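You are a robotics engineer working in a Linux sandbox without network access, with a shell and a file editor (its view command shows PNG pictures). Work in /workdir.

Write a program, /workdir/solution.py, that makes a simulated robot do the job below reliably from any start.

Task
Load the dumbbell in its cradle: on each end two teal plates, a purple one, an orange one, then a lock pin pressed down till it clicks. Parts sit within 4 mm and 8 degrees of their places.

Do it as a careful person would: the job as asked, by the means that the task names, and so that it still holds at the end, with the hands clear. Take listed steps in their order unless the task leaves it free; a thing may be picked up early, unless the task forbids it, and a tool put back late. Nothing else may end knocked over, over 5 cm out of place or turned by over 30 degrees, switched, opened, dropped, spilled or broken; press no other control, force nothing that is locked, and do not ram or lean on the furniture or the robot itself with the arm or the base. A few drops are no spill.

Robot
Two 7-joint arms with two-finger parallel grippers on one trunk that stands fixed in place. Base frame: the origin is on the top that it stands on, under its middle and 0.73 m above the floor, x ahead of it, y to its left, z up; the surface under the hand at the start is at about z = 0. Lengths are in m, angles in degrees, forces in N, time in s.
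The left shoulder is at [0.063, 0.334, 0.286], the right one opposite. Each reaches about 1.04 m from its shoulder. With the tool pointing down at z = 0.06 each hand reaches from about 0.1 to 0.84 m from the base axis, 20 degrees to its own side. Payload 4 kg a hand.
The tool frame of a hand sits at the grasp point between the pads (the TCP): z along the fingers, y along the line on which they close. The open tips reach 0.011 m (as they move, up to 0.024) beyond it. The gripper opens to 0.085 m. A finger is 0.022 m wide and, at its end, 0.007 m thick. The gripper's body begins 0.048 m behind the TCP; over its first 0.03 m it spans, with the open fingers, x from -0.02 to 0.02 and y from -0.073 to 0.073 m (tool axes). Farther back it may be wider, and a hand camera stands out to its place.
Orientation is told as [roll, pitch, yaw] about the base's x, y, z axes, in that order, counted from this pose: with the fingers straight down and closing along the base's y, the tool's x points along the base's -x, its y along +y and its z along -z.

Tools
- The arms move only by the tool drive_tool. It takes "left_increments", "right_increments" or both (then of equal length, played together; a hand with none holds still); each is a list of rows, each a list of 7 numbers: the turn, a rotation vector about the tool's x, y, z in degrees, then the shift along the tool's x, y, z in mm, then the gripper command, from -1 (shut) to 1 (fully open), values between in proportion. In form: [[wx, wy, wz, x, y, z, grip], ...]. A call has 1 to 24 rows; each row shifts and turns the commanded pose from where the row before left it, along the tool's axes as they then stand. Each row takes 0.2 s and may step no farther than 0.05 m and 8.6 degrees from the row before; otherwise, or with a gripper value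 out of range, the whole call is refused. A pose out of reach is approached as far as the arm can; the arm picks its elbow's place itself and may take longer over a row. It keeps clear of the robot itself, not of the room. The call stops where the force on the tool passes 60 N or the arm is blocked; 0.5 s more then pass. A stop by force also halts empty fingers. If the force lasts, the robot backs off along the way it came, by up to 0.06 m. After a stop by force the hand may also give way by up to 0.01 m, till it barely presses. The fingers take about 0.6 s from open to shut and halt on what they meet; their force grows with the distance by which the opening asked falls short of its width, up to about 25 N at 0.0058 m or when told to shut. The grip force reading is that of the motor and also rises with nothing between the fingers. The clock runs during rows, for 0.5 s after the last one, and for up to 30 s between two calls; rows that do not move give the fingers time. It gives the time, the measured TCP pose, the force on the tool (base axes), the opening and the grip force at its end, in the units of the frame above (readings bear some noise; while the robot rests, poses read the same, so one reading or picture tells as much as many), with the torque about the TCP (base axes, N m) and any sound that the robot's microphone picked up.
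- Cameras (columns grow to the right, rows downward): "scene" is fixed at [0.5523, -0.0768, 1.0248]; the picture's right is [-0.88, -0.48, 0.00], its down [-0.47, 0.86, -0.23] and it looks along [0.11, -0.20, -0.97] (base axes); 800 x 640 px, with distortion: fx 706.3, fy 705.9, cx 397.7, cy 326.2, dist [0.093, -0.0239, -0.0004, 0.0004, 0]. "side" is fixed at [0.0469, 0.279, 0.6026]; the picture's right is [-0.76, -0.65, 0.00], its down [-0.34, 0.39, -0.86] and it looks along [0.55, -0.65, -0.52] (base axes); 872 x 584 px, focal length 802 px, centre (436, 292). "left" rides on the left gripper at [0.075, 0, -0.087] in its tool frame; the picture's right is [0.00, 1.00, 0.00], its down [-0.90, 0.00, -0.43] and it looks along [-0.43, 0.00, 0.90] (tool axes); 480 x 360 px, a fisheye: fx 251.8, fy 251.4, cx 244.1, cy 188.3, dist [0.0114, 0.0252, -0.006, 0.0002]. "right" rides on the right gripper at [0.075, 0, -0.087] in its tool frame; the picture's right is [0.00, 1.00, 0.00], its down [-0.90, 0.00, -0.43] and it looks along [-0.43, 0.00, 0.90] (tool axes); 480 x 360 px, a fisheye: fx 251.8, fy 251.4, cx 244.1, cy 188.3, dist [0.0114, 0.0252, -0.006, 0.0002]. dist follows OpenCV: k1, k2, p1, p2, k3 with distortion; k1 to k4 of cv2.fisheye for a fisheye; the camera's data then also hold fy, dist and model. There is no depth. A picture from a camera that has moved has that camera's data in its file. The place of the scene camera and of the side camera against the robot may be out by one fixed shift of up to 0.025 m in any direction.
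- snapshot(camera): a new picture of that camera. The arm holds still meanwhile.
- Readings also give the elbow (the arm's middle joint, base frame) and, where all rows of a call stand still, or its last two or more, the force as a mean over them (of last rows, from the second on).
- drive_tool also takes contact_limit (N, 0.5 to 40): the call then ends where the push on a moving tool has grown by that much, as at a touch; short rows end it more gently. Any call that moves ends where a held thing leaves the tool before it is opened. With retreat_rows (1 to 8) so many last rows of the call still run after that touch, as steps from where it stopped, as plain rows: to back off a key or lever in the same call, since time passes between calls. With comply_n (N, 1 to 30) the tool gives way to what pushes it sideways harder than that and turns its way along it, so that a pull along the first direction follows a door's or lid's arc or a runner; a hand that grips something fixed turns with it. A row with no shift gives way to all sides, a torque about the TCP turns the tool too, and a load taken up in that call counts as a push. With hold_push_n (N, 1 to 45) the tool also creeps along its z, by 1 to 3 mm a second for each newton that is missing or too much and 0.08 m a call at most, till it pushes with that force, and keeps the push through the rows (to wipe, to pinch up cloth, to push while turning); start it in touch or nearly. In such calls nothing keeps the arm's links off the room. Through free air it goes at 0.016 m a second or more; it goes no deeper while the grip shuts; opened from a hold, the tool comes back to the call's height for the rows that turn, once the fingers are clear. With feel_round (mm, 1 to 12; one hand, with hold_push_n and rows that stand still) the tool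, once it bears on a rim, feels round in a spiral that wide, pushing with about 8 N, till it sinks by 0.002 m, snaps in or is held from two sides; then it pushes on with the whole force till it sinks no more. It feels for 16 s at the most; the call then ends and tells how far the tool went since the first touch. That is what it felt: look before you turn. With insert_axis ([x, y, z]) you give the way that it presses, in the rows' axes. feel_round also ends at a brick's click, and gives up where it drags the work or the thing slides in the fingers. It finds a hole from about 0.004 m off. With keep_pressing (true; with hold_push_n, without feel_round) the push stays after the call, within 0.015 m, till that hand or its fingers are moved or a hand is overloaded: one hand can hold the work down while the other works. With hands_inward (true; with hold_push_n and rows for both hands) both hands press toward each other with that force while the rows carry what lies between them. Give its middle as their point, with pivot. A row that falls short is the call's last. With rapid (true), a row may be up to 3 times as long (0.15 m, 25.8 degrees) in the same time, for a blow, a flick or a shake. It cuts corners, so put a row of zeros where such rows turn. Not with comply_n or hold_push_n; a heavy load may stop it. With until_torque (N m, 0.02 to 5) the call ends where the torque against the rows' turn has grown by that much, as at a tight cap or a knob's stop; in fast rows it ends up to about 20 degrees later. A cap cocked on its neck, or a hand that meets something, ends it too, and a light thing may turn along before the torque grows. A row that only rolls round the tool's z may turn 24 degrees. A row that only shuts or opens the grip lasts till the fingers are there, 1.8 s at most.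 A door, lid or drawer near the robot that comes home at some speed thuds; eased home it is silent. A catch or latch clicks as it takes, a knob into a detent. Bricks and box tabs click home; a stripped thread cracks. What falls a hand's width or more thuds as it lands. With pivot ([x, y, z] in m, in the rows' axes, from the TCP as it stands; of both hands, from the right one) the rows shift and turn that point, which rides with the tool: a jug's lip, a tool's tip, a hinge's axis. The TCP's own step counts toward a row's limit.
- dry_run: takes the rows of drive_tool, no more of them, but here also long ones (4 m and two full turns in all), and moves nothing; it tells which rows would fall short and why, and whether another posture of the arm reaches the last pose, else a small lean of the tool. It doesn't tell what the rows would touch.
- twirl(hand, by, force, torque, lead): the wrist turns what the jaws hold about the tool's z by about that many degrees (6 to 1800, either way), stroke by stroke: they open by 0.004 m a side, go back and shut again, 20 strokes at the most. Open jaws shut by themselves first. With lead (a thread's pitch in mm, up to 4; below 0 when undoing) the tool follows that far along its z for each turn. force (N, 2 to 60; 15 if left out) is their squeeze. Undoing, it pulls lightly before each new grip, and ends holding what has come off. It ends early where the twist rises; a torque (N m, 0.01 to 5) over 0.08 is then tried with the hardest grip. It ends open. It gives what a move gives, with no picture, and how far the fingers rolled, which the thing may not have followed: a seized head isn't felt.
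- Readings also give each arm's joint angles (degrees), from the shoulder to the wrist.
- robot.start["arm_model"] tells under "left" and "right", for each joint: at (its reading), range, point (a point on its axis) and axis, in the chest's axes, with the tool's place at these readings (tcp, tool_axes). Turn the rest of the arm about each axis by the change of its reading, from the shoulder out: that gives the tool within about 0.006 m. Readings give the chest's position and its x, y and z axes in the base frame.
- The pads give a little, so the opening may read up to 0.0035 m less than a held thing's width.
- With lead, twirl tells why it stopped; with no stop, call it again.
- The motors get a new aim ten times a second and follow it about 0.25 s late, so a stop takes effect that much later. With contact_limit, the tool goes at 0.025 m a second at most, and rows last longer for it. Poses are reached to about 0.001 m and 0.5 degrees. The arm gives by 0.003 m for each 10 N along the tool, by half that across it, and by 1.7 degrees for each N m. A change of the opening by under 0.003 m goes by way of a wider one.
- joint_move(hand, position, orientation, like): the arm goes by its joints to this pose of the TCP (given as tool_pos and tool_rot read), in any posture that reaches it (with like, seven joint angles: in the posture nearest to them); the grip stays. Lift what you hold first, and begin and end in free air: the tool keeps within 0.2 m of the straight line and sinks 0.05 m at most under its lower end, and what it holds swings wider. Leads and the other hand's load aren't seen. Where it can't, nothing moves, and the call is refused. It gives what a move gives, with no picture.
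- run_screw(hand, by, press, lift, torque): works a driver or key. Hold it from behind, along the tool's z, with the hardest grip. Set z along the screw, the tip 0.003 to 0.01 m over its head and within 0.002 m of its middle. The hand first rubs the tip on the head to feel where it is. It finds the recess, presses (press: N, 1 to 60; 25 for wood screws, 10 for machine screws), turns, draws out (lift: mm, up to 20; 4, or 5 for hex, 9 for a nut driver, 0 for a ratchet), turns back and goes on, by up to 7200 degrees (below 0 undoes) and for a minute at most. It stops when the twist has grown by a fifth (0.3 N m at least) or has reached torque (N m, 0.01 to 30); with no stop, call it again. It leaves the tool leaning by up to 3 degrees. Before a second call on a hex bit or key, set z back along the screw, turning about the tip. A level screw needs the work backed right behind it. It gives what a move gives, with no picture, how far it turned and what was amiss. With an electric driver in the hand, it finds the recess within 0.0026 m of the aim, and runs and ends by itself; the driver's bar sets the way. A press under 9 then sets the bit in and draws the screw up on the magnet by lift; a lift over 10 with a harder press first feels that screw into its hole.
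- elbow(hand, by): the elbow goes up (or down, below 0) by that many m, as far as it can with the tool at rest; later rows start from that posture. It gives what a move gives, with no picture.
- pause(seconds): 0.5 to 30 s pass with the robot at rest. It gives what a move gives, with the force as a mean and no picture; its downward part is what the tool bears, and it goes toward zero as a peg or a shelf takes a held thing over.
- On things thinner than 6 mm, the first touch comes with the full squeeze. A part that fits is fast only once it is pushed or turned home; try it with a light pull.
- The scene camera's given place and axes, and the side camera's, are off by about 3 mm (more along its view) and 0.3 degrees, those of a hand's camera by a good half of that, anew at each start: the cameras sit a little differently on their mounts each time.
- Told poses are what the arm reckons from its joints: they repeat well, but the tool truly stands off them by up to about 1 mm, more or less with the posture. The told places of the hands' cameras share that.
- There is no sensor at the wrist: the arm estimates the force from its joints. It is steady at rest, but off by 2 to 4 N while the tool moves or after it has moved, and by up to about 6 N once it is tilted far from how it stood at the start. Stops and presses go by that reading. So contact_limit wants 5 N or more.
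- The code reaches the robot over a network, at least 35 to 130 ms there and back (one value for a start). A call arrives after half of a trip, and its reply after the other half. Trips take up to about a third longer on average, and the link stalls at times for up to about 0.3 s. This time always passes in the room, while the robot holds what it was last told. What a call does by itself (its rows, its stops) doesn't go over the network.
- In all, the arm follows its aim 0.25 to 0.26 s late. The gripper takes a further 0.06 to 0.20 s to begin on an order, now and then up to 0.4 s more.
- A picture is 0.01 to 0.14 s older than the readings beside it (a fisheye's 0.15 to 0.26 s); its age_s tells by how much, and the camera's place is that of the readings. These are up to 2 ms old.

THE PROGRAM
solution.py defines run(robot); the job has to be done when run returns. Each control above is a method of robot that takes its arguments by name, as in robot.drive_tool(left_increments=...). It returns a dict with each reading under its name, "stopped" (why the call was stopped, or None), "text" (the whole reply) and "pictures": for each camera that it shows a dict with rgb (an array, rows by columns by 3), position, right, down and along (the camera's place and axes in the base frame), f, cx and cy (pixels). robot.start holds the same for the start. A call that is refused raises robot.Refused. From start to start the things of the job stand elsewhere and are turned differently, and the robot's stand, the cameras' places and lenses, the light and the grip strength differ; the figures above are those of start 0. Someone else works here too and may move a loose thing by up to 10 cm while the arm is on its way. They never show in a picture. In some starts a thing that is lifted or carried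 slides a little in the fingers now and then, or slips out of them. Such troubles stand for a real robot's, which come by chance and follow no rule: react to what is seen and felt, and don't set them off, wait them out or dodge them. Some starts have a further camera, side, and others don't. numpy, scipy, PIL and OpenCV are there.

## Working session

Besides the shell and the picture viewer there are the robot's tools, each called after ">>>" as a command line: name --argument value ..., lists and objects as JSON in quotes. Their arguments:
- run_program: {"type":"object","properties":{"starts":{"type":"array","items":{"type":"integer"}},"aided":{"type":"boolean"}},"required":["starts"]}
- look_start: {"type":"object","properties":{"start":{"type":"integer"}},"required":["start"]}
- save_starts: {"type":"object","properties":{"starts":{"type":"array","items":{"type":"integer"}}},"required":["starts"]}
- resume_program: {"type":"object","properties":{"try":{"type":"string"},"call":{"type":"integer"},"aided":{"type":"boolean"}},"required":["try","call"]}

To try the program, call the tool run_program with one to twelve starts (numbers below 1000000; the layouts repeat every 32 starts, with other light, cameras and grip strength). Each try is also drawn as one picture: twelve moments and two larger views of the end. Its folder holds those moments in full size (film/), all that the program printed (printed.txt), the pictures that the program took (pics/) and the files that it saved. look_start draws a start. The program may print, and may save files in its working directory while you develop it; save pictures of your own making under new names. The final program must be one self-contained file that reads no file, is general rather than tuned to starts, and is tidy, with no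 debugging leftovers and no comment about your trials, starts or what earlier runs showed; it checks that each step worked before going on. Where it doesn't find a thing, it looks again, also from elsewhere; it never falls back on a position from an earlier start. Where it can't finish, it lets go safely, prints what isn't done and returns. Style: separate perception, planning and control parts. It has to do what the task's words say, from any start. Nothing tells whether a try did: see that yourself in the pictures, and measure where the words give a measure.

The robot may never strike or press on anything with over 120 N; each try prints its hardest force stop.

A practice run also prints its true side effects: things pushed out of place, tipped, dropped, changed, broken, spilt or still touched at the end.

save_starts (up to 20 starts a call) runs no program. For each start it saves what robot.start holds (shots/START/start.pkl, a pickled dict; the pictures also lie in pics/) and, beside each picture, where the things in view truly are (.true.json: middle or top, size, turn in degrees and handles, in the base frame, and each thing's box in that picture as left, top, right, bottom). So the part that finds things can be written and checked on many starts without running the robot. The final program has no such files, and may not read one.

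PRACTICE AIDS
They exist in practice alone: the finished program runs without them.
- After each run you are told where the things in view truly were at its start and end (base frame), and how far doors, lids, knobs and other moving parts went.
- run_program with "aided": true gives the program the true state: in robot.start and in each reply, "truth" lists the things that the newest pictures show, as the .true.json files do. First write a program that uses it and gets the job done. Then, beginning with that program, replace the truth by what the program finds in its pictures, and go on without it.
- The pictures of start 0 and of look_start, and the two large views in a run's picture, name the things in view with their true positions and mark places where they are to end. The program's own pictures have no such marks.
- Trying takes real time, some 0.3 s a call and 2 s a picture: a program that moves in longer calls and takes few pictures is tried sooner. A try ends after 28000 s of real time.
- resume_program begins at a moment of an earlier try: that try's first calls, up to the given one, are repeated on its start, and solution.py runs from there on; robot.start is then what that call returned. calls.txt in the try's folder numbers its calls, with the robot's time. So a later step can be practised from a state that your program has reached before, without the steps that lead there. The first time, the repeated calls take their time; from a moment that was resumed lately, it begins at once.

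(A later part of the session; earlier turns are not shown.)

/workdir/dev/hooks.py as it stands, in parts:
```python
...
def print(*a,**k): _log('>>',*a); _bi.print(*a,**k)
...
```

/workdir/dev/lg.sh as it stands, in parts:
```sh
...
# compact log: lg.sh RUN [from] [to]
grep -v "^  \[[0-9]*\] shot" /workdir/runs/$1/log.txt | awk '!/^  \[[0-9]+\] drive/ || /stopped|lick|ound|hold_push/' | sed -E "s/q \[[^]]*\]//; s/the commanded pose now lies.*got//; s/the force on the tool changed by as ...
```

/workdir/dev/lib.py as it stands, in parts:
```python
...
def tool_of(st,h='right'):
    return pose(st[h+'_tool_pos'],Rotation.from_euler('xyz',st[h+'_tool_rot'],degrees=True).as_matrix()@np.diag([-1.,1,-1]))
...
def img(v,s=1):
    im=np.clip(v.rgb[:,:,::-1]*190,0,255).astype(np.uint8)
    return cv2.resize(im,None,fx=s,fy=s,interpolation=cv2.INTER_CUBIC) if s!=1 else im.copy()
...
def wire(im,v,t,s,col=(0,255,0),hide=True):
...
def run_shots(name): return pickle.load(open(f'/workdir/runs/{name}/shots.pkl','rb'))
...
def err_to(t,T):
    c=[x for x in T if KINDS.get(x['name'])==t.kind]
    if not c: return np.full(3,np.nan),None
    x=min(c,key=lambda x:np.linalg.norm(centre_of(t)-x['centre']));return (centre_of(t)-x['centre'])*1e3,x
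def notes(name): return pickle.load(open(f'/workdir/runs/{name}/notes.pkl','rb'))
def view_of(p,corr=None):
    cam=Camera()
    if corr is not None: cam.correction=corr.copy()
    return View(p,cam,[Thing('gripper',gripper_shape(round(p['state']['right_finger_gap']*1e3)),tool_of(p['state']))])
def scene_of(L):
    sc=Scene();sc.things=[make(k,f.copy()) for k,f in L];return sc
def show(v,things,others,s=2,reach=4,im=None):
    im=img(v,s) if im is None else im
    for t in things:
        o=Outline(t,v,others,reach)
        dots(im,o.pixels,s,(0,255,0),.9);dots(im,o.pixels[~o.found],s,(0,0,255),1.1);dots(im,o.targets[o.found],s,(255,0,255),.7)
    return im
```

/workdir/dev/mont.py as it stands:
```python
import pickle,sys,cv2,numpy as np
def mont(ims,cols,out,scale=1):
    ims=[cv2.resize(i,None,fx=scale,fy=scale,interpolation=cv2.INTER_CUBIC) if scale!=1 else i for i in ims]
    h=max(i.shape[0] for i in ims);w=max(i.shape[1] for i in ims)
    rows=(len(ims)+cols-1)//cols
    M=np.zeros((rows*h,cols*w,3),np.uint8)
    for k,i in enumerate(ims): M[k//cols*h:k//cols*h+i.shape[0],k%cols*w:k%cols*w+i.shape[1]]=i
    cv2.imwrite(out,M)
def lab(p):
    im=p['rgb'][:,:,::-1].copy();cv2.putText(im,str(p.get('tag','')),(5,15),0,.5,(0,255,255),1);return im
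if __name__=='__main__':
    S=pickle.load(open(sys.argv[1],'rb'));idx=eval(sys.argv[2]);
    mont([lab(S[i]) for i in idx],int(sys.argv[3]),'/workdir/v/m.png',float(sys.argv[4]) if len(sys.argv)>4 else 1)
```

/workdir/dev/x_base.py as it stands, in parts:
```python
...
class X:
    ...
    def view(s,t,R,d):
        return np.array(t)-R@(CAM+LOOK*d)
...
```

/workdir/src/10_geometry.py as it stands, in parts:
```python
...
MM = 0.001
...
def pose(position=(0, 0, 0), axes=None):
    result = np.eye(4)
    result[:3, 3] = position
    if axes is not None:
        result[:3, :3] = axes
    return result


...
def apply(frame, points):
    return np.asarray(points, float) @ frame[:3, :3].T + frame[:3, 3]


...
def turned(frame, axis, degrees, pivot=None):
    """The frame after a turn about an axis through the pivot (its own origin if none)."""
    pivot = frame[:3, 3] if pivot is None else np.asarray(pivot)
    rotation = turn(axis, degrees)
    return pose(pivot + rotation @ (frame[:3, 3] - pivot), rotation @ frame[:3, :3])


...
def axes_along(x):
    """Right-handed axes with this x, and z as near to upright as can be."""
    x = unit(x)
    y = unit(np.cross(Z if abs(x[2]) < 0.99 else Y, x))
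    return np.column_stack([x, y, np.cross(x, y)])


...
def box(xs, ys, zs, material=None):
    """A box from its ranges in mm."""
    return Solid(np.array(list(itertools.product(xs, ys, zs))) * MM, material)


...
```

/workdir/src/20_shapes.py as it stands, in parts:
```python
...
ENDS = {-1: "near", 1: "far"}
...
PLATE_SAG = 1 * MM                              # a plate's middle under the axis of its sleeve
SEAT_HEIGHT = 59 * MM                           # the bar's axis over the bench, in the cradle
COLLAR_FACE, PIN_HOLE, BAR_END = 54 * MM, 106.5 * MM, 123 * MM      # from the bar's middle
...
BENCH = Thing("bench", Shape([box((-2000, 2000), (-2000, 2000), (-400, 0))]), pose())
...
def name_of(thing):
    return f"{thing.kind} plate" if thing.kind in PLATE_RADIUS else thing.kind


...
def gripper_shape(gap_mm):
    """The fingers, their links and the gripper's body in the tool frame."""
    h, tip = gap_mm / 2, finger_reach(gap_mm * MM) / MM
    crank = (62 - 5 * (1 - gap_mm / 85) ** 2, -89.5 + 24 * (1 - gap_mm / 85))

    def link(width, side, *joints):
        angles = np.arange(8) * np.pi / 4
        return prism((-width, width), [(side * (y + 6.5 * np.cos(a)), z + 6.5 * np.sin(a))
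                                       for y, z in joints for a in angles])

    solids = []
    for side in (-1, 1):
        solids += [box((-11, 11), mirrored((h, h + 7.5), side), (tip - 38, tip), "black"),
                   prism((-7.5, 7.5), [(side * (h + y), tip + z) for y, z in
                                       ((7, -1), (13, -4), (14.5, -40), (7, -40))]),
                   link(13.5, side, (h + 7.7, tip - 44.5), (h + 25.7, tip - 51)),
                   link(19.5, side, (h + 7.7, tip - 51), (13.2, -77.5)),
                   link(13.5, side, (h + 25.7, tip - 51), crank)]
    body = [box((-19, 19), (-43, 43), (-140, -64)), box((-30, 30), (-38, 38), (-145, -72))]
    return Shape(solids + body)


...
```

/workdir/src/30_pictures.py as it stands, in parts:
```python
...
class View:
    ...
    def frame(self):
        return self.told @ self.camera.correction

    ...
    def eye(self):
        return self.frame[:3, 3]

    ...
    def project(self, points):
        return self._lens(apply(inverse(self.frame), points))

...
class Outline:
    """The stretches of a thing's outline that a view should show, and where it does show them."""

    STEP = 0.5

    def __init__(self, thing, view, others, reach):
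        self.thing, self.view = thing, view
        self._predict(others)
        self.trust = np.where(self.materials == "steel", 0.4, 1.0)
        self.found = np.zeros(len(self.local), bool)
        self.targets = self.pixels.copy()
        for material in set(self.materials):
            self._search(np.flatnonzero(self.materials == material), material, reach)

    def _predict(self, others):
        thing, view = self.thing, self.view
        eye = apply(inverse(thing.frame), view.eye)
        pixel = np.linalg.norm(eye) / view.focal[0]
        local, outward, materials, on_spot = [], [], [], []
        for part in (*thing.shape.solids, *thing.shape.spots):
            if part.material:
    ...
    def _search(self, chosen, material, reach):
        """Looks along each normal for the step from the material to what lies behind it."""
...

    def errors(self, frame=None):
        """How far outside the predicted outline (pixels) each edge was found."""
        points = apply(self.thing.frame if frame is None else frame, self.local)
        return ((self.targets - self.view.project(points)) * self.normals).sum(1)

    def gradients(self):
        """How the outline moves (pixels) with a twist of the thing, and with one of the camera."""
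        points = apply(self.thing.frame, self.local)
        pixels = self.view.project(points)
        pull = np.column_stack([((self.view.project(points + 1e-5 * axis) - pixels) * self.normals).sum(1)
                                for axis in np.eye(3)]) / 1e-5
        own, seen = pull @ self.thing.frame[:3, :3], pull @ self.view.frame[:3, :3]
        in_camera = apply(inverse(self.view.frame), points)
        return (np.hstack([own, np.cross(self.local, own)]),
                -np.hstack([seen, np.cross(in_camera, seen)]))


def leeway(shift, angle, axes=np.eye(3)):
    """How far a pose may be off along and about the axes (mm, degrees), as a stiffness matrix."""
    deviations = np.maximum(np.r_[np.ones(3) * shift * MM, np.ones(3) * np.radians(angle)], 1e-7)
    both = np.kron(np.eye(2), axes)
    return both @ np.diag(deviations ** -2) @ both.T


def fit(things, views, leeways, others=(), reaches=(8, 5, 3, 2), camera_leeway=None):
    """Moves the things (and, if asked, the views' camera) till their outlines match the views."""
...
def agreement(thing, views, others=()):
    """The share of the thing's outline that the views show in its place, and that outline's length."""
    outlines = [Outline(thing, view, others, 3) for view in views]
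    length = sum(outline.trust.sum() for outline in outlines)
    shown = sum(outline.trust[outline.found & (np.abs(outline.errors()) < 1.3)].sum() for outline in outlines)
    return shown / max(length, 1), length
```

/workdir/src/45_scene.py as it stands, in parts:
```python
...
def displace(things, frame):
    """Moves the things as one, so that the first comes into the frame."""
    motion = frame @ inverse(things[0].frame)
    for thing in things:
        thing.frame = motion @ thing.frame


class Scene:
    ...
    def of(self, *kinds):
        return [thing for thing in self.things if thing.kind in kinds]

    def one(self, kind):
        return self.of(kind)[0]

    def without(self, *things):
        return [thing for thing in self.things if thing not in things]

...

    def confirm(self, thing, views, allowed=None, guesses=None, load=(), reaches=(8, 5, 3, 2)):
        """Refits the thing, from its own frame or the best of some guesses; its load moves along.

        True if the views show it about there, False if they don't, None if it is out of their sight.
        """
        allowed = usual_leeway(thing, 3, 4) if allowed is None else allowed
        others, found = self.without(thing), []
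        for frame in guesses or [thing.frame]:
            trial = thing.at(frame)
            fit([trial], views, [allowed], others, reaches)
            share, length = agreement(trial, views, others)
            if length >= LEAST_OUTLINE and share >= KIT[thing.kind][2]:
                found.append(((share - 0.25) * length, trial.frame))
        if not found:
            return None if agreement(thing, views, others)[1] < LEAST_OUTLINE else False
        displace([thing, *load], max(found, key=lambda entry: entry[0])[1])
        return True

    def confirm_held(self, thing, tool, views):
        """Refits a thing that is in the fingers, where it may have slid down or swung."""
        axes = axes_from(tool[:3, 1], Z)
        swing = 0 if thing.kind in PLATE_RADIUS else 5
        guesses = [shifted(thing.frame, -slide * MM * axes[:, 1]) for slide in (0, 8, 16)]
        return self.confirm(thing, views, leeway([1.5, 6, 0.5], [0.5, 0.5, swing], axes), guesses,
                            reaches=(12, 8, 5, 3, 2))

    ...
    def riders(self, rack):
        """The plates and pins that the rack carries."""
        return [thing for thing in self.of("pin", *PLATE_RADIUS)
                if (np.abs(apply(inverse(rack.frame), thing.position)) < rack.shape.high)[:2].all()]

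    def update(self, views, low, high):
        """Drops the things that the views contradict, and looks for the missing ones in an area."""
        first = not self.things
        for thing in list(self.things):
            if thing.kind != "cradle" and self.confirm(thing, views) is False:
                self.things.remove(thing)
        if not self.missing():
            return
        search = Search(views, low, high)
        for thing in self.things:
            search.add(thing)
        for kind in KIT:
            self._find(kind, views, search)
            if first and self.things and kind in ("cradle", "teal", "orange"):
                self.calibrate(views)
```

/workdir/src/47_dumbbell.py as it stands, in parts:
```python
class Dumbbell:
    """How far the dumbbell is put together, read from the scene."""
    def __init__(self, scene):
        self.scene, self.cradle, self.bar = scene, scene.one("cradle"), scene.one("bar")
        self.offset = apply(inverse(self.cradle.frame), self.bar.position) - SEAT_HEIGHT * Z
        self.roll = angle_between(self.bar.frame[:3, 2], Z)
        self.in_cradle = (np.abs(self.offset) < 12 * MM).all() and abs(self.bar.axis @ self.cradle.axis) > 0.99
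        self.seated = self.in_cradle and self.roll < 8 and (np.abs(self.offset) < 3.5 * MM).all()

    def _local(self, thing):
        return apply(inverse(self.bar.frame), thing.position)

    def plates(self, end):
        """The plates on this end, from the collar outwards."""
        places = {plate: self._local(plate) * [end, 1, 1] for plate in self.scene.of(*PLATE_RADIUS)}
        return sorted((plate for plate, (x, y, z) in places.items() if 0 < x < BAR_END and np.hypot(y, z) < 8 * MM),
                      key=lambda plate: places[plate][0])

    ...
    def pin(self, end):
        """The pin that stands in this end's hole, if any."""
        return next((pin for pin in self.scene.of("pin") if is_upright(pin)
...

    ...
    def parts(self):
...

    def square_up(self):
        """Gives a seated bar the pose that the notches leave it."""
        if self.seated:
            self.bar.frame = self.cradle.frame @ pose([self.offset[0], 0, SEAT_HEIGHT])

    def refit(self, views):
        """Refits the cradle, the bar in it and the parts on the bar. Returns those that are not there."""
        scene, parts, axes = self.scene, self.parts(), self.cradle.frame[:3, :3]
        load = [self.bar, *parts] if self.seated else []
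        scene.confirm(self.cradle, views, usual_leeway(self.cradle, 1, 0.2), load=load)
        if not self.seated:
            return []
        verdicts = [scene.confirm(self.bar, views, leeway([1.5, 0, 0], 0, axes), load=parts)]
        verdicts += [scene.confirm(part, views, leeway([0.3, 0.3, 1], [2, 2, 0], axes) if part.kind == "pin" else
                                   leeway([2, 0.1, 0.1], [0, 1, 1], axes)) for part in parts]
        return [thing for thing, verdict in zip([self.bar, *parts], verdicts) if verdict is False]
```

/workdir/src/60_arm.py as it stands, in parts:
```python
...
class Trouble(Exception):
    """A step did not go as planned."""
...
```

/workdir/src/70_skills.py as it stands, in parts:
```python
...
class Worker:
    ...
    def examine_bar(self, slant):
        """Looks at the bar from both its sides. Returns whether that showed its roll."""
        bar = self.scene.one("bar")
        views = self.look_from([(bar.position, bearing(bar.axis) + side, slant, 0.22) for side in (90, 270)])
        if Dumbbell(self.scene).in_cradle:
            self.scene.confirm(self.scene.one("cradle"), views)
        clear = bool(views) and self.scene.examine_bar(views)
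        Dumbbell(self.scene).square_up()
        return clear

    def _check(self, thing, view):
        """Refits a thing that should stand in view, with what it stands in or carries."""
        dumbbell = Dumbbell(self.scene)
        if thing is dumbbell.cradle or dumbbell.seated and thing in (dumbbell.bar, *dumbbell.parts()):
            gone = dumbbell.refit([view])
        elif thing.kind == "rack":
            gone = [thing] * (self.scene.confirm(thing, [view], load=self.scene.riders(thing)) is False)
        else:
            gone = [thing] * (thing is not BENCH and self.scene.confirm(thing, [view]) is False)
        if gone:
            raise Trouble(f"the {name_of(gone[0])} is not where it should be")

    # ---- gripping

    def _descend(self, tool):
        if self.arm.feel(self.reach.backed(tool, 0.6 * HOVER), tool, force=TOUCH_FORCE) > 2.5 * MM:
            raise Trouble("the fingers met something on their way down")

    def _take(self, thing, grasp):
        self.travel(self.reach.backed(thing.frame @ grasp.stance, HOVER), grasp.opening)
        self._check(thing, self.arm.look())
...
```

View /workdir/v/b.png

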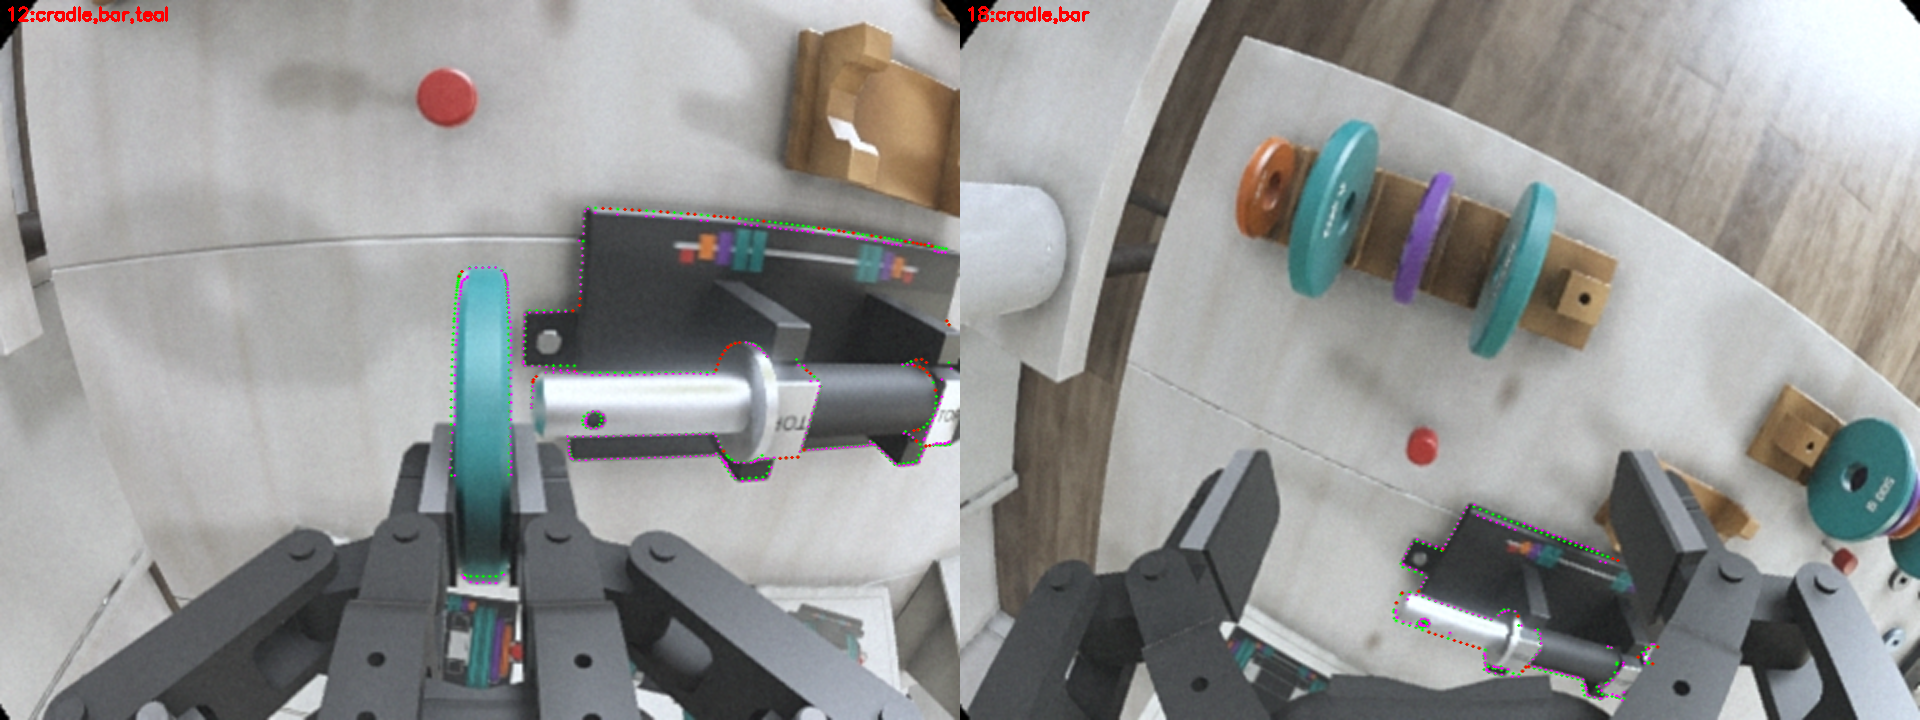

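View /workdir/v/a.png

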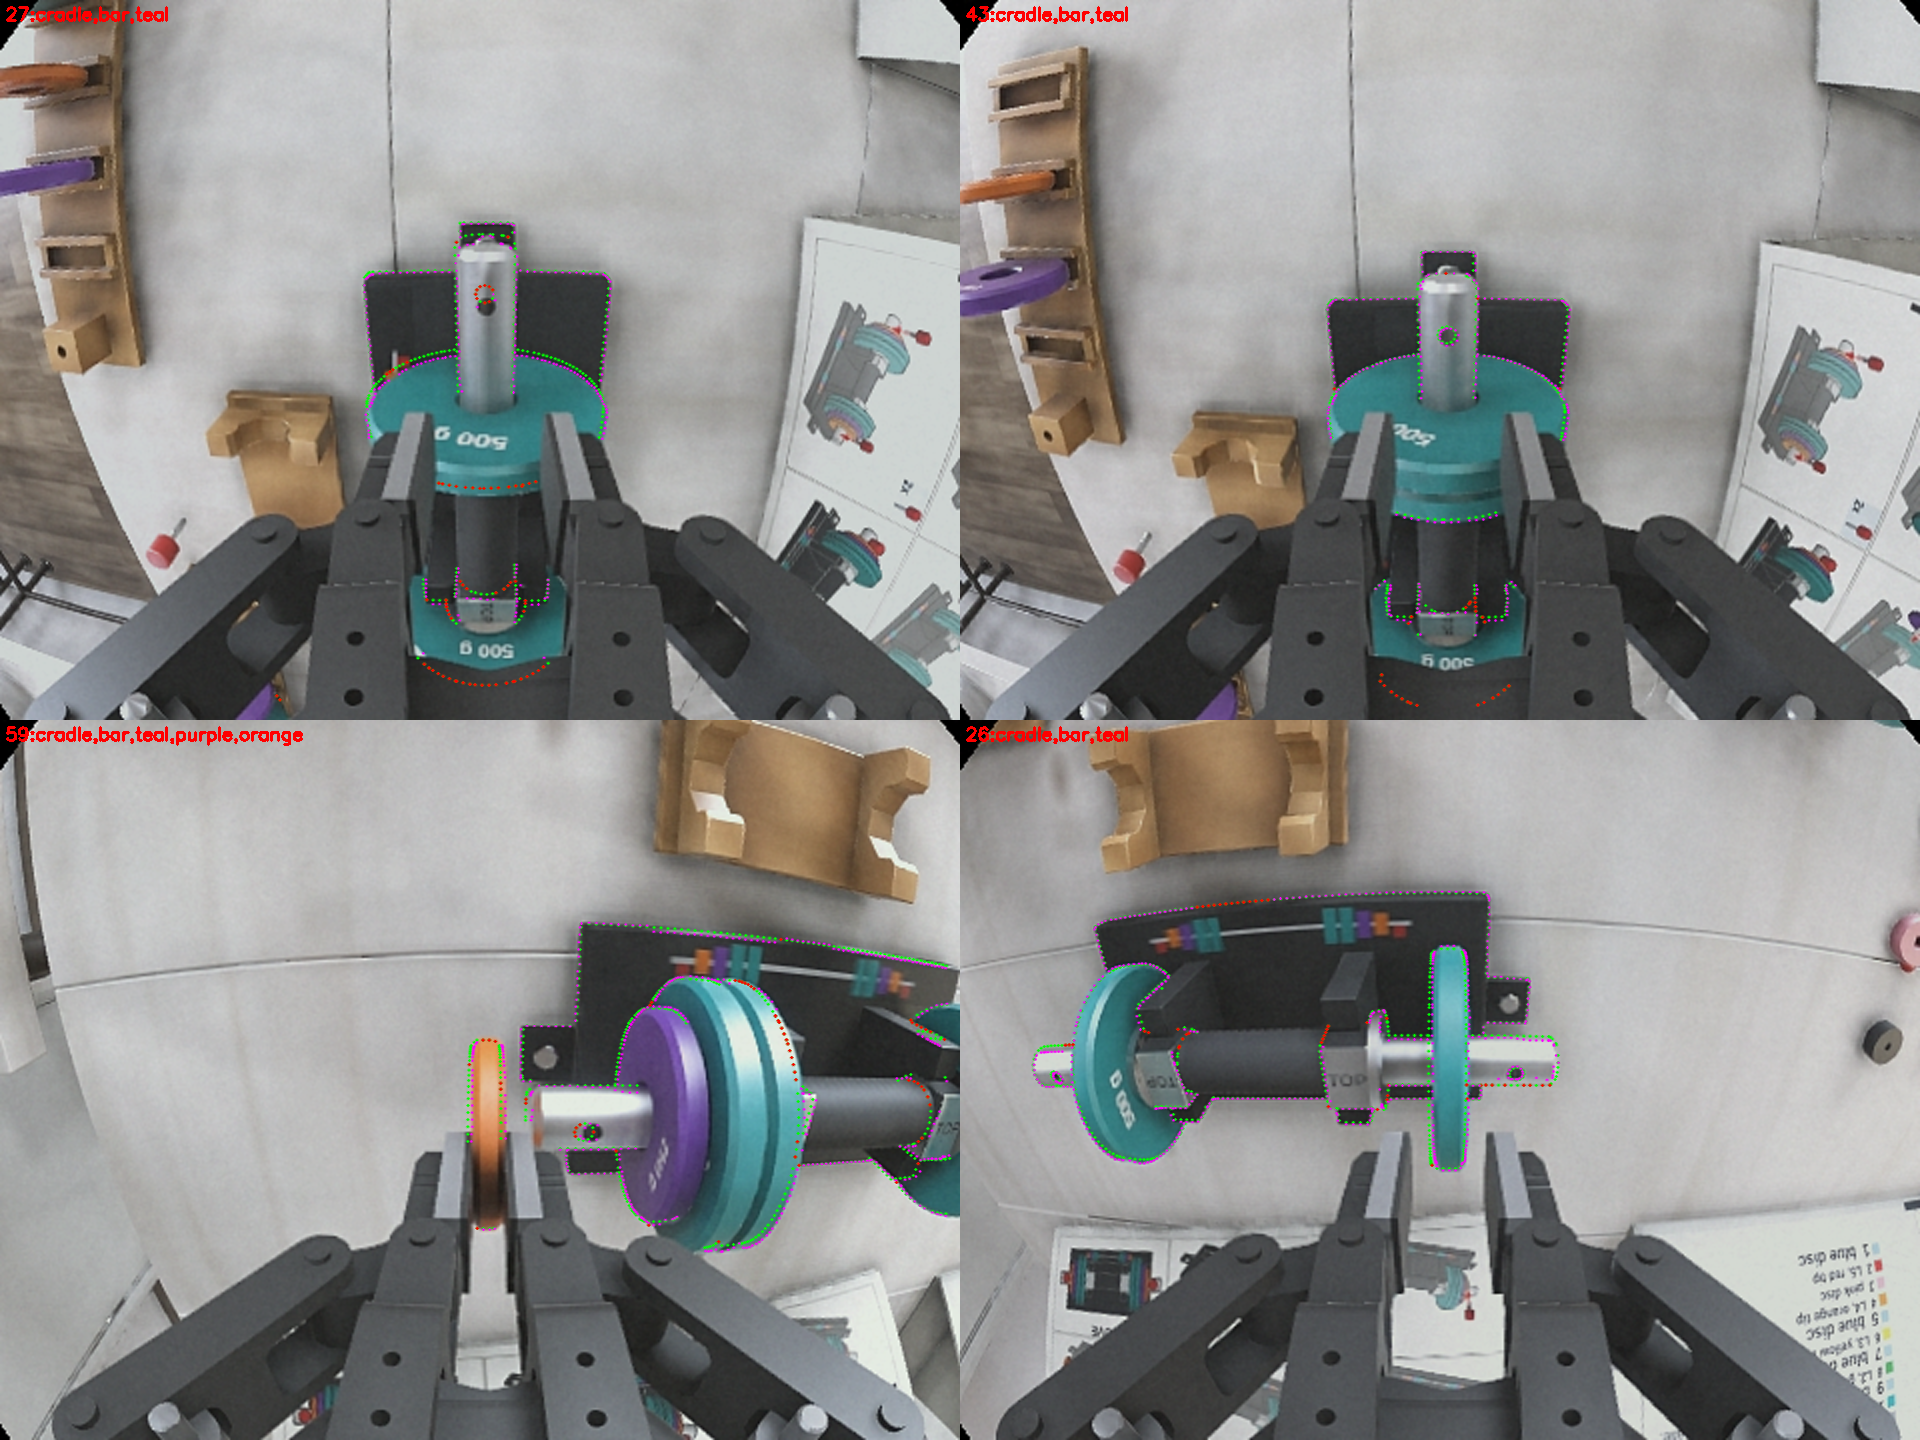

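```bash
cd /workdir && grep -A12 "STEP Stroke" runs/011_start11/log.txt | grep "STEP\|'contact_limit': 18\|confirm bar" | sed -E "s/q \[[^]]*\]//; s/the commanded pose now lies.*got//" | cut -c1-190; cat > dev/v7.py <<'E'
exec(open('/workdir/dev/lib.py').read())
S=run_shots('011_start11');ims=[]
for i in (1,27):
    v=view_of(S[i]);im=img(v,2);im=(255*(im/255.)**.6).astype(np.uint8);wire(im,v,v.blockers[0],2);ims.append(im[380:])
cv2.imwrite('/workdir/v/a.png',np.vstack(ims))
for i,p in enumerate(S):
    for t in p.get('truth') or []:
        if t['name']=='dumbbell bar' and i in (13,14,15,16,24,25,26,27,36,37,38,39,42,43,52,53,56,57): print(i,t['centre'],t['tilt'],end='; ')
E
python3 dev/v7.py
```

```text
STEP Stroke teal [515.5, -465.5, 58.0]  cpu 17
  [80] drive 10 {'contact_limit': 18} t 147.4 [514.0, -465.7, 76.0] [-0.3, -0.1, 179.5] F [-9.7, 2.7, 6.2] gap 28.4 0.1  
STEP Stroke teal [673.0, -465.3, 58.0]  cpu 22
  [124] drive 11 {'contact_limit': 18} t 217.5 [667.6, -466.0, 76.1] [0.0, 0.1, 179.9] F [3.9, 0.2, -0.8] gap 28.4 0.1  
    confirm bar True a0.76/57 moved [-3.2, 0.0, 0.0] 0.0deg err [-0.3, -0.7, 0.0] tilt 0
STEP Stroke teal [499.5, -465.5, 58.0]  cpu 27
  [170] drive 11 {'contact_limit': 18} t 291.7 [501.3, -467.6, 74.6] [-10.2, 0.0, 179.4] F [-7.1, 0.9, 3.0] gap 28.4 0.5  
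    confirm bar True a0.74/46 moved [0.3, -0.0, -0.0] 0.0deg err [0.4, -1.2, 0.0] tilt 0
STEP Stroke teal [685.8, -465.3, 58.0]  cpu 28
  [203] drive 12 {'contact_limit': 18} t 347.4 [681.2, -465.5, 75.9] [0.2, 0.4, 180.0] F [6.1, -0.6, 0.0] gap 28.4 0.2  
    confirm bar True a0.84/47 moved [-0.3, 0.0, 0.0] 0.0deg err [-0.4, -0.7, 0.0] tilt 0
STEP Stroke purple [490.2, -465.4, 58.0]  cpu 33
  [249] drive 11 {'contact_limit': 18} t 421.9 [493.3, -465.8, 76.0] [0.3, -0.1, 179.8] F [-2.9, 2.1, 1.3] gap 27.5 0.2  
    confirm bar True a0.73/47 moved [-1.1, 0.0, -0.0] 0.0deg err [0.2, -1.0, 0.0] tilt 0
STEP Stroke purple [696.2, -465.5, 58.0]  cpu 35
  [272] drive 12 {'contact_limit': 18} t 462.5 [689.3, -465.5, 75.2] [0.0, 0.2, 179.9] F [3.9, 0.8, 0.4] gap 27.5 0.2  
    confirm bar True a0.77/47 moved [-0.6, 0.0, 0.0] 0.0deg err [-0.3, -0.4, 0.0] tilt 0
13 [0.591, -0.465, 0.059] 0; 14 [0.591, -0.465, 0.059] 0; 15 [0.591, -0.465, 0.059] 0; 16 [0.592, -0.465, 0.059] 0; 24 [0.592, -0.465, 0.059] 0; 25 [0.592, -0.465, 0.059] 0; 26 [0.592, -0.465, 0.059] 0; 27 [0.589, -0.465, 0.059] 0; 36 [0.589, -0.465, 0.059] 0; 37 [0.591, -0.465, 0.059] 0; 38 [0.591, -0.465, 0.059] 0; 39 [0.591, -0.465, 0.059] 0; 42 [0.591, -0.465, 0.059] 0; 43 [0.591, -0.465, 0.059] 0; 52 [0.591, -0.465, 0.059] 0; 53 [0.591, -0.465, 0.059] 0; 56 [0.591, -0.465, 0.059] 0; 57 [0.591, -0.465, 0.059] 0; 
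```

View /workdir/v/a.png

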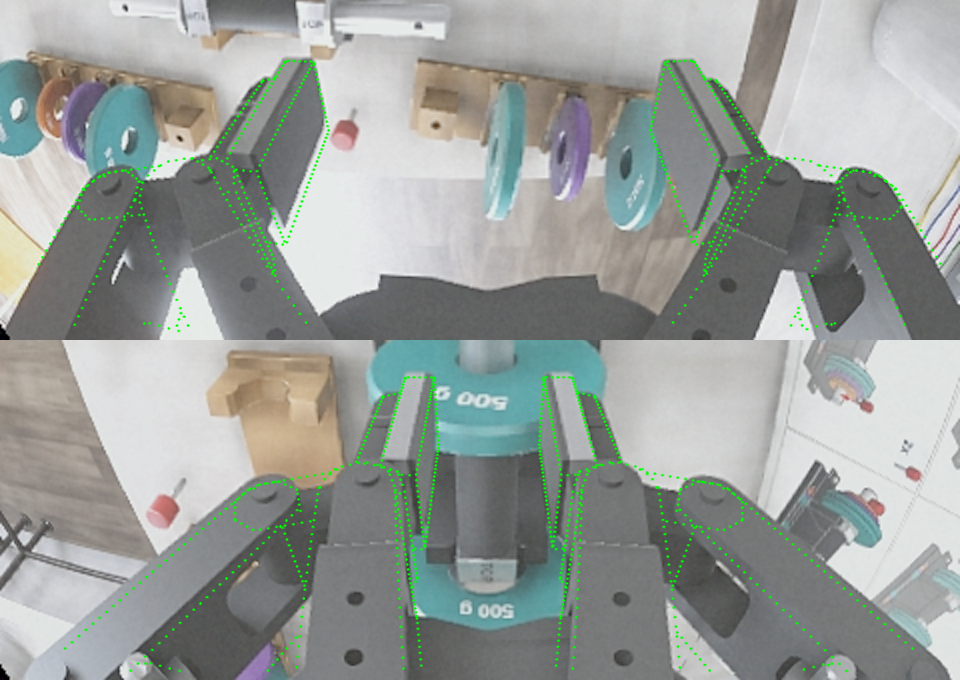

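```bash
cd /workdir && cat > dev/t_held.py <<'E'
# replays in-hand fits of aided runs: t_held.py RUN...
exec(open('/workdir/dev/lib.py').read())
def cases(run):
    S=run_shots(run);N=notes(run);last=None
    for n in N:
        if n[0]!='confirm' or n[1]==last: continue
        last=n[1];p=S[n[1]-1]
        if p['cam']=='right' and p['state']['right_finger_force']>10 and p['state']['right_finger_gap']>.004 and p['truth']: yield n[1]-1,p,n
if __name__=='__main__':
  for run in sys.argv[1:]:
    for i,p,n in cases(run):
        sc=scene_of(n[2]);v=view_of(p,n[3]);t=sc.things[n[4]];tool=tool_of(p['state'])
        e0=err_to(t,p['truth'])[0];r=sc.confirm_held(t,tool,[v]);e1,x=err_to(t,p['truth']);a=agreement(t,[v],sc.without(t))
        o=''
        if t.kind!='bar' and Dumbbell(sc).seated:
            b=sc.one('bar');Dumbbell(sc).refit([v],[]);o='bar %s rel %s'%(err_to(b,p['truth'])[0].round(1),(e1-err_to(b,p['truth'])[0]).round(1))
        print(run[4:],i,t.kind,r,'a%.2f/%.0f'%a,'prior',e0.round(1),'fit',e1.round(1),o)
E
python3 - <<'E'
p='/workdir/src/20_shapes.py'; s=open(p).read()
s=s.replace("body = [box((-19, 19), (-43, 43), (-140, -64)), box((-30, 30), (-38, 38), (-145, -72))]","body = [box((-20, 20), (-24, 24), (-70, -50)), box((-19, 19), (-43, 43), (-140, -64)),\n            box((-30, 30), (-38, 38), (-145, -66))]")
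open(p,'w').write(s)

p='/workdir/src/30_pictures.py'; s=open(p).read()
s=s.replace('''    """The stretches of a thing's outline that a view should show, and where it does show them."""

    STEP = 0.5

    def __init__(self, thing, view, others, reach):
        self.thing, self.view = thing, view
        self._predict(others)
''','''    """The stretches of a thing's outline that a view should show, and where it does show them.

    Reach and errors are in pixels; in a close view, in as many as span a millimetre.
    """

    STEP = 0.5

    def __init__(self, thing, view, others, reach):
        self.thing, self.view = thing, view
        self.zoom = max(1.0, MM * view.focal[0] / np.linalg.norm(thing.position - view.eye))
        self._predict(others)
''')
s=s.replace("self._search(np.flatnonzero(self.materials == material), material, reach)","self._search(np.flatnonzero(self.materials == material), material, round(reach * self.zoom))")
s=s.replace('''        """How far outside the predicted outline (pixels) each edge was found."""
        points = apply(self.thing.frame if frame is None else frame, self.local)
        return ((self.targets - self.view.project(points)) * self.normals).sum(1)
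''','''        """How far outside the predicted outline each edge was found."""
        points = apply(self.thing.frame, self.local)
        return ((self.targets - self.view.project(points)) * self.normals).sum(1) / self.zoom
''').replace("def errors(self, frame=None):","def errors(self):")
s=s.replace('''"""How the outline moves (pixels) with a twist''','''"""How the outline moves with a twist''')
s=s.replace("for axis in np.eye(3)]) / 1e-5","for axis in np.eye(3)]) / 1e-5 / self.zoom")
open(p,'w').write(s)

p='/workdir/src/47_dumbbell.py'; s=open(p).read()
s=s[:s.index("    def square_up(self):")]+'''    def square_up(self):
        """Gives a seated bar the pose that the notches leave it, and centres the notches on it."""
        if self.seated:
            self.cradle.frame = self.cradle.frame @ pose([0, self.offset[1], 0])
            displace([self.bar, *self.parts()], self._seat())

    def _seat(self):
        seat = self.cradle.frame @ pose([self.offset[0], 0, SEAT_HEIGHT])
        return seat if seat[:3, 0] @ self.bar.axis > 0 else turned(seat, Z, 180)

    def outer_parts(self):
        """The parts that show well: the pins, and the last plate on each end."""
        return [part for end in ENDS for part in (*self.plates(end)[-1:], self.pin(end)) if part]

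    def refit(self, views, parts):
        """Refits the seated bar and some parts on it. Returns those that the views contradict."""
        axes = self.bar.frame[:3, :3]
        verdicts = [self.scene.confirm(self.bar, views, leeway([1.5, 0.2, 0], 0, axes), [self._seat()], self.parts())]
        for part in parts:
            along, _, height = self._local(part)
            if part.kind == "pin":
                guess = pose([np.sign(along) * PIN_HOLE, 0, height], axes_along(-Z))
                allowed = leeway([0.2, 0.2, 1], [1, 1, 0], axes)
            else:
                guess, allowed = pose([along, 0, -PLATE_SAG]), leeway([2, 0.1, 0], [0, 0.5, 0.5], axes)
            verdicts.append(self.scene.confirm(part, views, allowed, [self.bar.frame @ guess]))
        return [thing for thing, verdict in zip([self.bar, *parts], verdicts) if verdict is False]
'''
s=s.replace("self.in_cradle = (np.abs(self.offset) < 12 * MM).all() and abs(self.bar.axis @ self.cradle.axis) > 0.99","self.in_cradle = (np.abs(self.offset) < 12 * MM).all() and abs(self.bar.axis @ self.cradle.axis) > 0.99")
open(p,'w').write(s)

p='/workdir/src/45_scene.py'; s=open(p).read()
s=s.replace("def confirm(self, thing, views, allowed=None, guesses=None, load=(), reaches=(8, 5, 3, 2)):","def confirm(self, thing, views, allowed=None, guesses=None, load=()):")
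s=s.replace("fit([trial], views, [allowed], others, reaches)","fit([trial], views, [allowed], others)")
s=s.replace('''axes), guesses,
                            reaches=(12, 8, 5, 3, 2))''','''axes), guesses)''')
s=s.replace('''        for thing in list(self.things):
            if thing.kind != "cradle" and self.confirm(thing, views) is False:
                self.things.remove(thing)
''','''        gone, fixed = [], self.of("cradle")
        if self.of("bar") and (dumbbell := Dumbbell(self)).seated:
            fixed += [dumbbell.bar, *dumbbell.parts()]
            gone += dumbbell.refit(views, dumbbell.outer_parts())
        gone += [thing for thing in self.without(*fixed) if self.confirm(thing, views) is False]
        self.things = self.without(*gone)
''')
open(p,'w').write(s)

p='/workdir/src/70_skills.py'; s=open(p).read()
s=s.replace('''        if Dumbbell(self.scene).in_cradle:
            self.scene.confirm(self.scene.one("cradle"), views)
''','')
old=s[s.index("    def _check(self"):s.index("    # ---- gripping")]
new='''    def _check(self, thing, view):
        """Refits a thing that should stand in view, with what it stands on or carries."""
        dumbbell = Dumbbell(self.scene)
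        if dumbbell.seated and thing in (dumbbell.bar, *dumbbell.parts()):
            gone = thing in dumbbell.refit([view], [] if thing is dumbbell.bar else [thing])
        else:
            load = self.scene.riders(thing) if thing.kind == "rack" else []
            gone = thing not in (BENCH, dumbbell.cradle) and self.scene.confirm(thing, [view], load=load) is False
        if gone:
            raise Trouble(f"the {name_of(thing)} is not where it should be")

'''
s=s.replace(old,new)
open(p,'w').write(s)
E
export OMP_NUM_THREADS=1 OPENBLAS_NUM_THREADS=1; python3 dev/t_held.py 011_start11 011_start22
```

```text
start11 8 pin True a0.80/35 prior [ 0.5 -0.4 -0.9] fit [-0.3 -1.3 -1.9] 
start11 11 bar True a0.84/127 prior [ 0.1 -0.1 -0.4] fit [-0.  -0.6  1.2] 
start11 15 teal True a0.95/91 prior [-0.4 -1.5 -0.7] fit [ 0.  -1.6 -0.7] bar [ 2.  -0.6  0. ] rel [-2.  -1.  -0.7]
start11 25 teal True a0.98/91 prior [ 0.4 -1.2 -0.6] fit [ 0.9 -2.2 -2.2] bar [ 0.3 -1.   0. ] rel [ 0.6 -1.2 -2.2]
start11 35 teal True a0.95/107 prior [-0.4 -1.5 -2. ] fit [ 0.2 -0.2 -0.8] bar [ 1.9 -0.6  0. ] rel [-1.7  0.4 -0.8]
start11 41 teal True a0.96/97 prior [ 0.6 -0.4 -0.7] fit [ 1.3 -1.4 -1.3] bar [-0.3 -1.   0. ] rel [ 1.6 -0.4 -1.3]
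start11 51 purple True a1.00/74 prior [-0.1 -0.1  0. ] fit [ 0.8 -0.4  0.5] bar [ 2.2 -0.7  0. ] rel [-1.3  0.3  0.5]
start11 55 purple True a0.97/76 prior [-0.7 -1.   0.3] fit [ 0.3 -1.1 -1.7] bar [-0.1 -1.   0. ] rel [ 0.4 -0.1 -1.7]
start11 59 orange True a0.90/52 prior [-0.3 -0.6 -0.8] fit [ 0.4 -0.5 -0.1] bar [ 2.  -0.5  0. ] rel [-1.6 -0.  -0.1]
start11 67 orange True a0.46/54 prior [ 0.5 -0.5 -0.3] fit [ 1.2 -0.8 -0.6] bar [ 1.9 -1.2  0. ] rel [-0.7  0.4 -0.6]
start11 75 orange True a0.87/60 prior [-0.2  0.8 -1.4] fit [0.5 0.3 0.2] bar [ 1.9 -1.4  0. ] rel [-1.4  1.7  0.2]
start11 83 orange True a0.65/52 prior [-0.1 -0.4 -1. ] fit [ 0.6 -0.5 -0.7] bar [ 2.1 -1.4  0. ] rel [-1.5  0.9 -0.7]
start22 8 bar True a0.79/124 prior [-1.2  0.  -0.8] fit [-0.2 -0.6  0.9] 
start22 12 teal True a0.97/106 prior [ 0.1  0.  -1. ] fit [ 0.4 -0.5  0.1] bar [ 1.7 -0.2  0. ] rel [-1.3 -0.3  0.1]
start22 20 teal True a0.96/92 prior [ 0.4 -0.  -1.1] fit [ 0.4 -1.5 -1.5] bar [ 1.1 -2.1  0. ] rel [-0.7  0.5 -1.5]
start22 28 bar True a0.79/129 prior [-0.4  0.3 -0. ] fit [-0.4 -0.3  0.5] 
start22 32 teal True a0.95/91 prior [ 0.2 -1.5 -0.2] fit [ 0.3 -2.1 -1.1] bar [ 1.5 -0.3  0. ] rel [-1.2 -1.8 -1.1]
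start22 40 teal True a0.99/102 prior [0.6 0.5 1.3] fit [ 0.8 -1.2 -0. ] bar [ 1.1 -2.1  0. ] rel [-0.3  0.9 -0. ]
start22 48 teal True a0.97/99 prior [ 0.3 -2.1  2.6] fit [ 0.4 -1.4 -0.9] bar [ 0.4 -2.7  0. ] rel [ 0.   1.3 -0.9]
start22 56 teal True a0.94/89 prior [-0.  -1.5  3.1] fit [ 0.1 -1.9 -1.7] bar [ 0.2 -2.3  0. ] rel [-0.1  0.4 -1.7]
start22 64 teal True a0.96/95 prior [-0.   0.4  2.7] fit [ 0.1 -1.4 -0.5] bar [ 1.2 -2.1  0. ] rel [-1.1  0.7 -0.5]
start22 72 teal True a0.95/104 prior [ 0.6  0.3 -1.1] fit [ 0.8 -1.3 -2.6] bar [ 0.9 -2.5  0. ] rel [-0.1  1.2 -2.6]
start22 80 teal True a0.96/92 prior [ 0.4 -1.9 -0.1] fit [ 0.4 -2.3 -1.5] bar [ 0.3 -2.7  0. ] rel [ 0.1  0.4 -1.5]
start22 88 teal True a1.00/102 prior [-0.1 -0.3 -0.8] fit [-0.  -1.2 -0.6] bar [ 1.3 -2.2  0. ] rel [-1.3  0.9 -0.6]
start22 92 teal True a0.98/97 prior [ 0.5 -0.4 -0.2] fit [ 0.6 -1.2 -0.6] bar [-0.5 -0.8 -0. ] rel [ 1.1 -0.4 -0.6]
start22 93 teal True a0.98/93 prior [-0.  -2.  -5.4] fit [ 0.1 -1.5 -1.3] bar [ 0.3 -0.8 -0. ] rel [-0.2 -0.7 -1.3]
start22 97 teal True a0.95/92 prior [ 0.7 -0.8 -0.9] fit [ 0.8 -2.4 -1.7] bar [ 1.1 -0.5 -0. ] rel [-0.3 -1.9 -1.7]
start22 101 teal True a1.00/93 prior [-0.6 -0.6 -0.3] fit [-0.4 -1.4 -0.7] bar [-0.7 -0.7 -0. ] rel [ 0.3 -0.6 -0.7]
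```

```bash
cd /workdir && cat > dev/v8.py <<'E'
# v8.py run:shot ... zoomed in-hand overlays after fitting
import sys;A=sys.argv[1:];sys.argv=sys.argv[:1]
exec(open('/workdir/dev/t_held.py').read())
ims=[]
for a in A:
    run,i=a.split(':')
    for j,p,n in cases(run):
        if j!=int(i): continue
        sc=scene_of(n[2]);v=view_of(p,n[3]);t=sc.things[n[4]];sc.confirm_held(t,tool_of(p['state']),[v]);T=[t]
        if t.kind!='bar' and Dumbbell(sc).seated: Dumbbell(sc).refit([v],[]);T.append(sc.one('bar'))
        s=5;im=show(v,T,sc.things,s,2);c=v.project(t.position)
        x0=int((c[0]-(30 if len(T)>1 and v.project(T[1].position)[0]>c[0]+30 else 90 if len(T)>1 and v.project(T[1].position)[0]<c[0]-30 else 60))*s);y0=int((c[1]-92)*s)
        ims.append(im[y0:y0+185*s,x0:x0+120*s])
cv2.imwrite('/workdir/v/a.png',np.hstack(ims))
E
python3 dev/v8.py 011_start11:15 011_start22:72 011_start11:67
```

```text
(no output)
```

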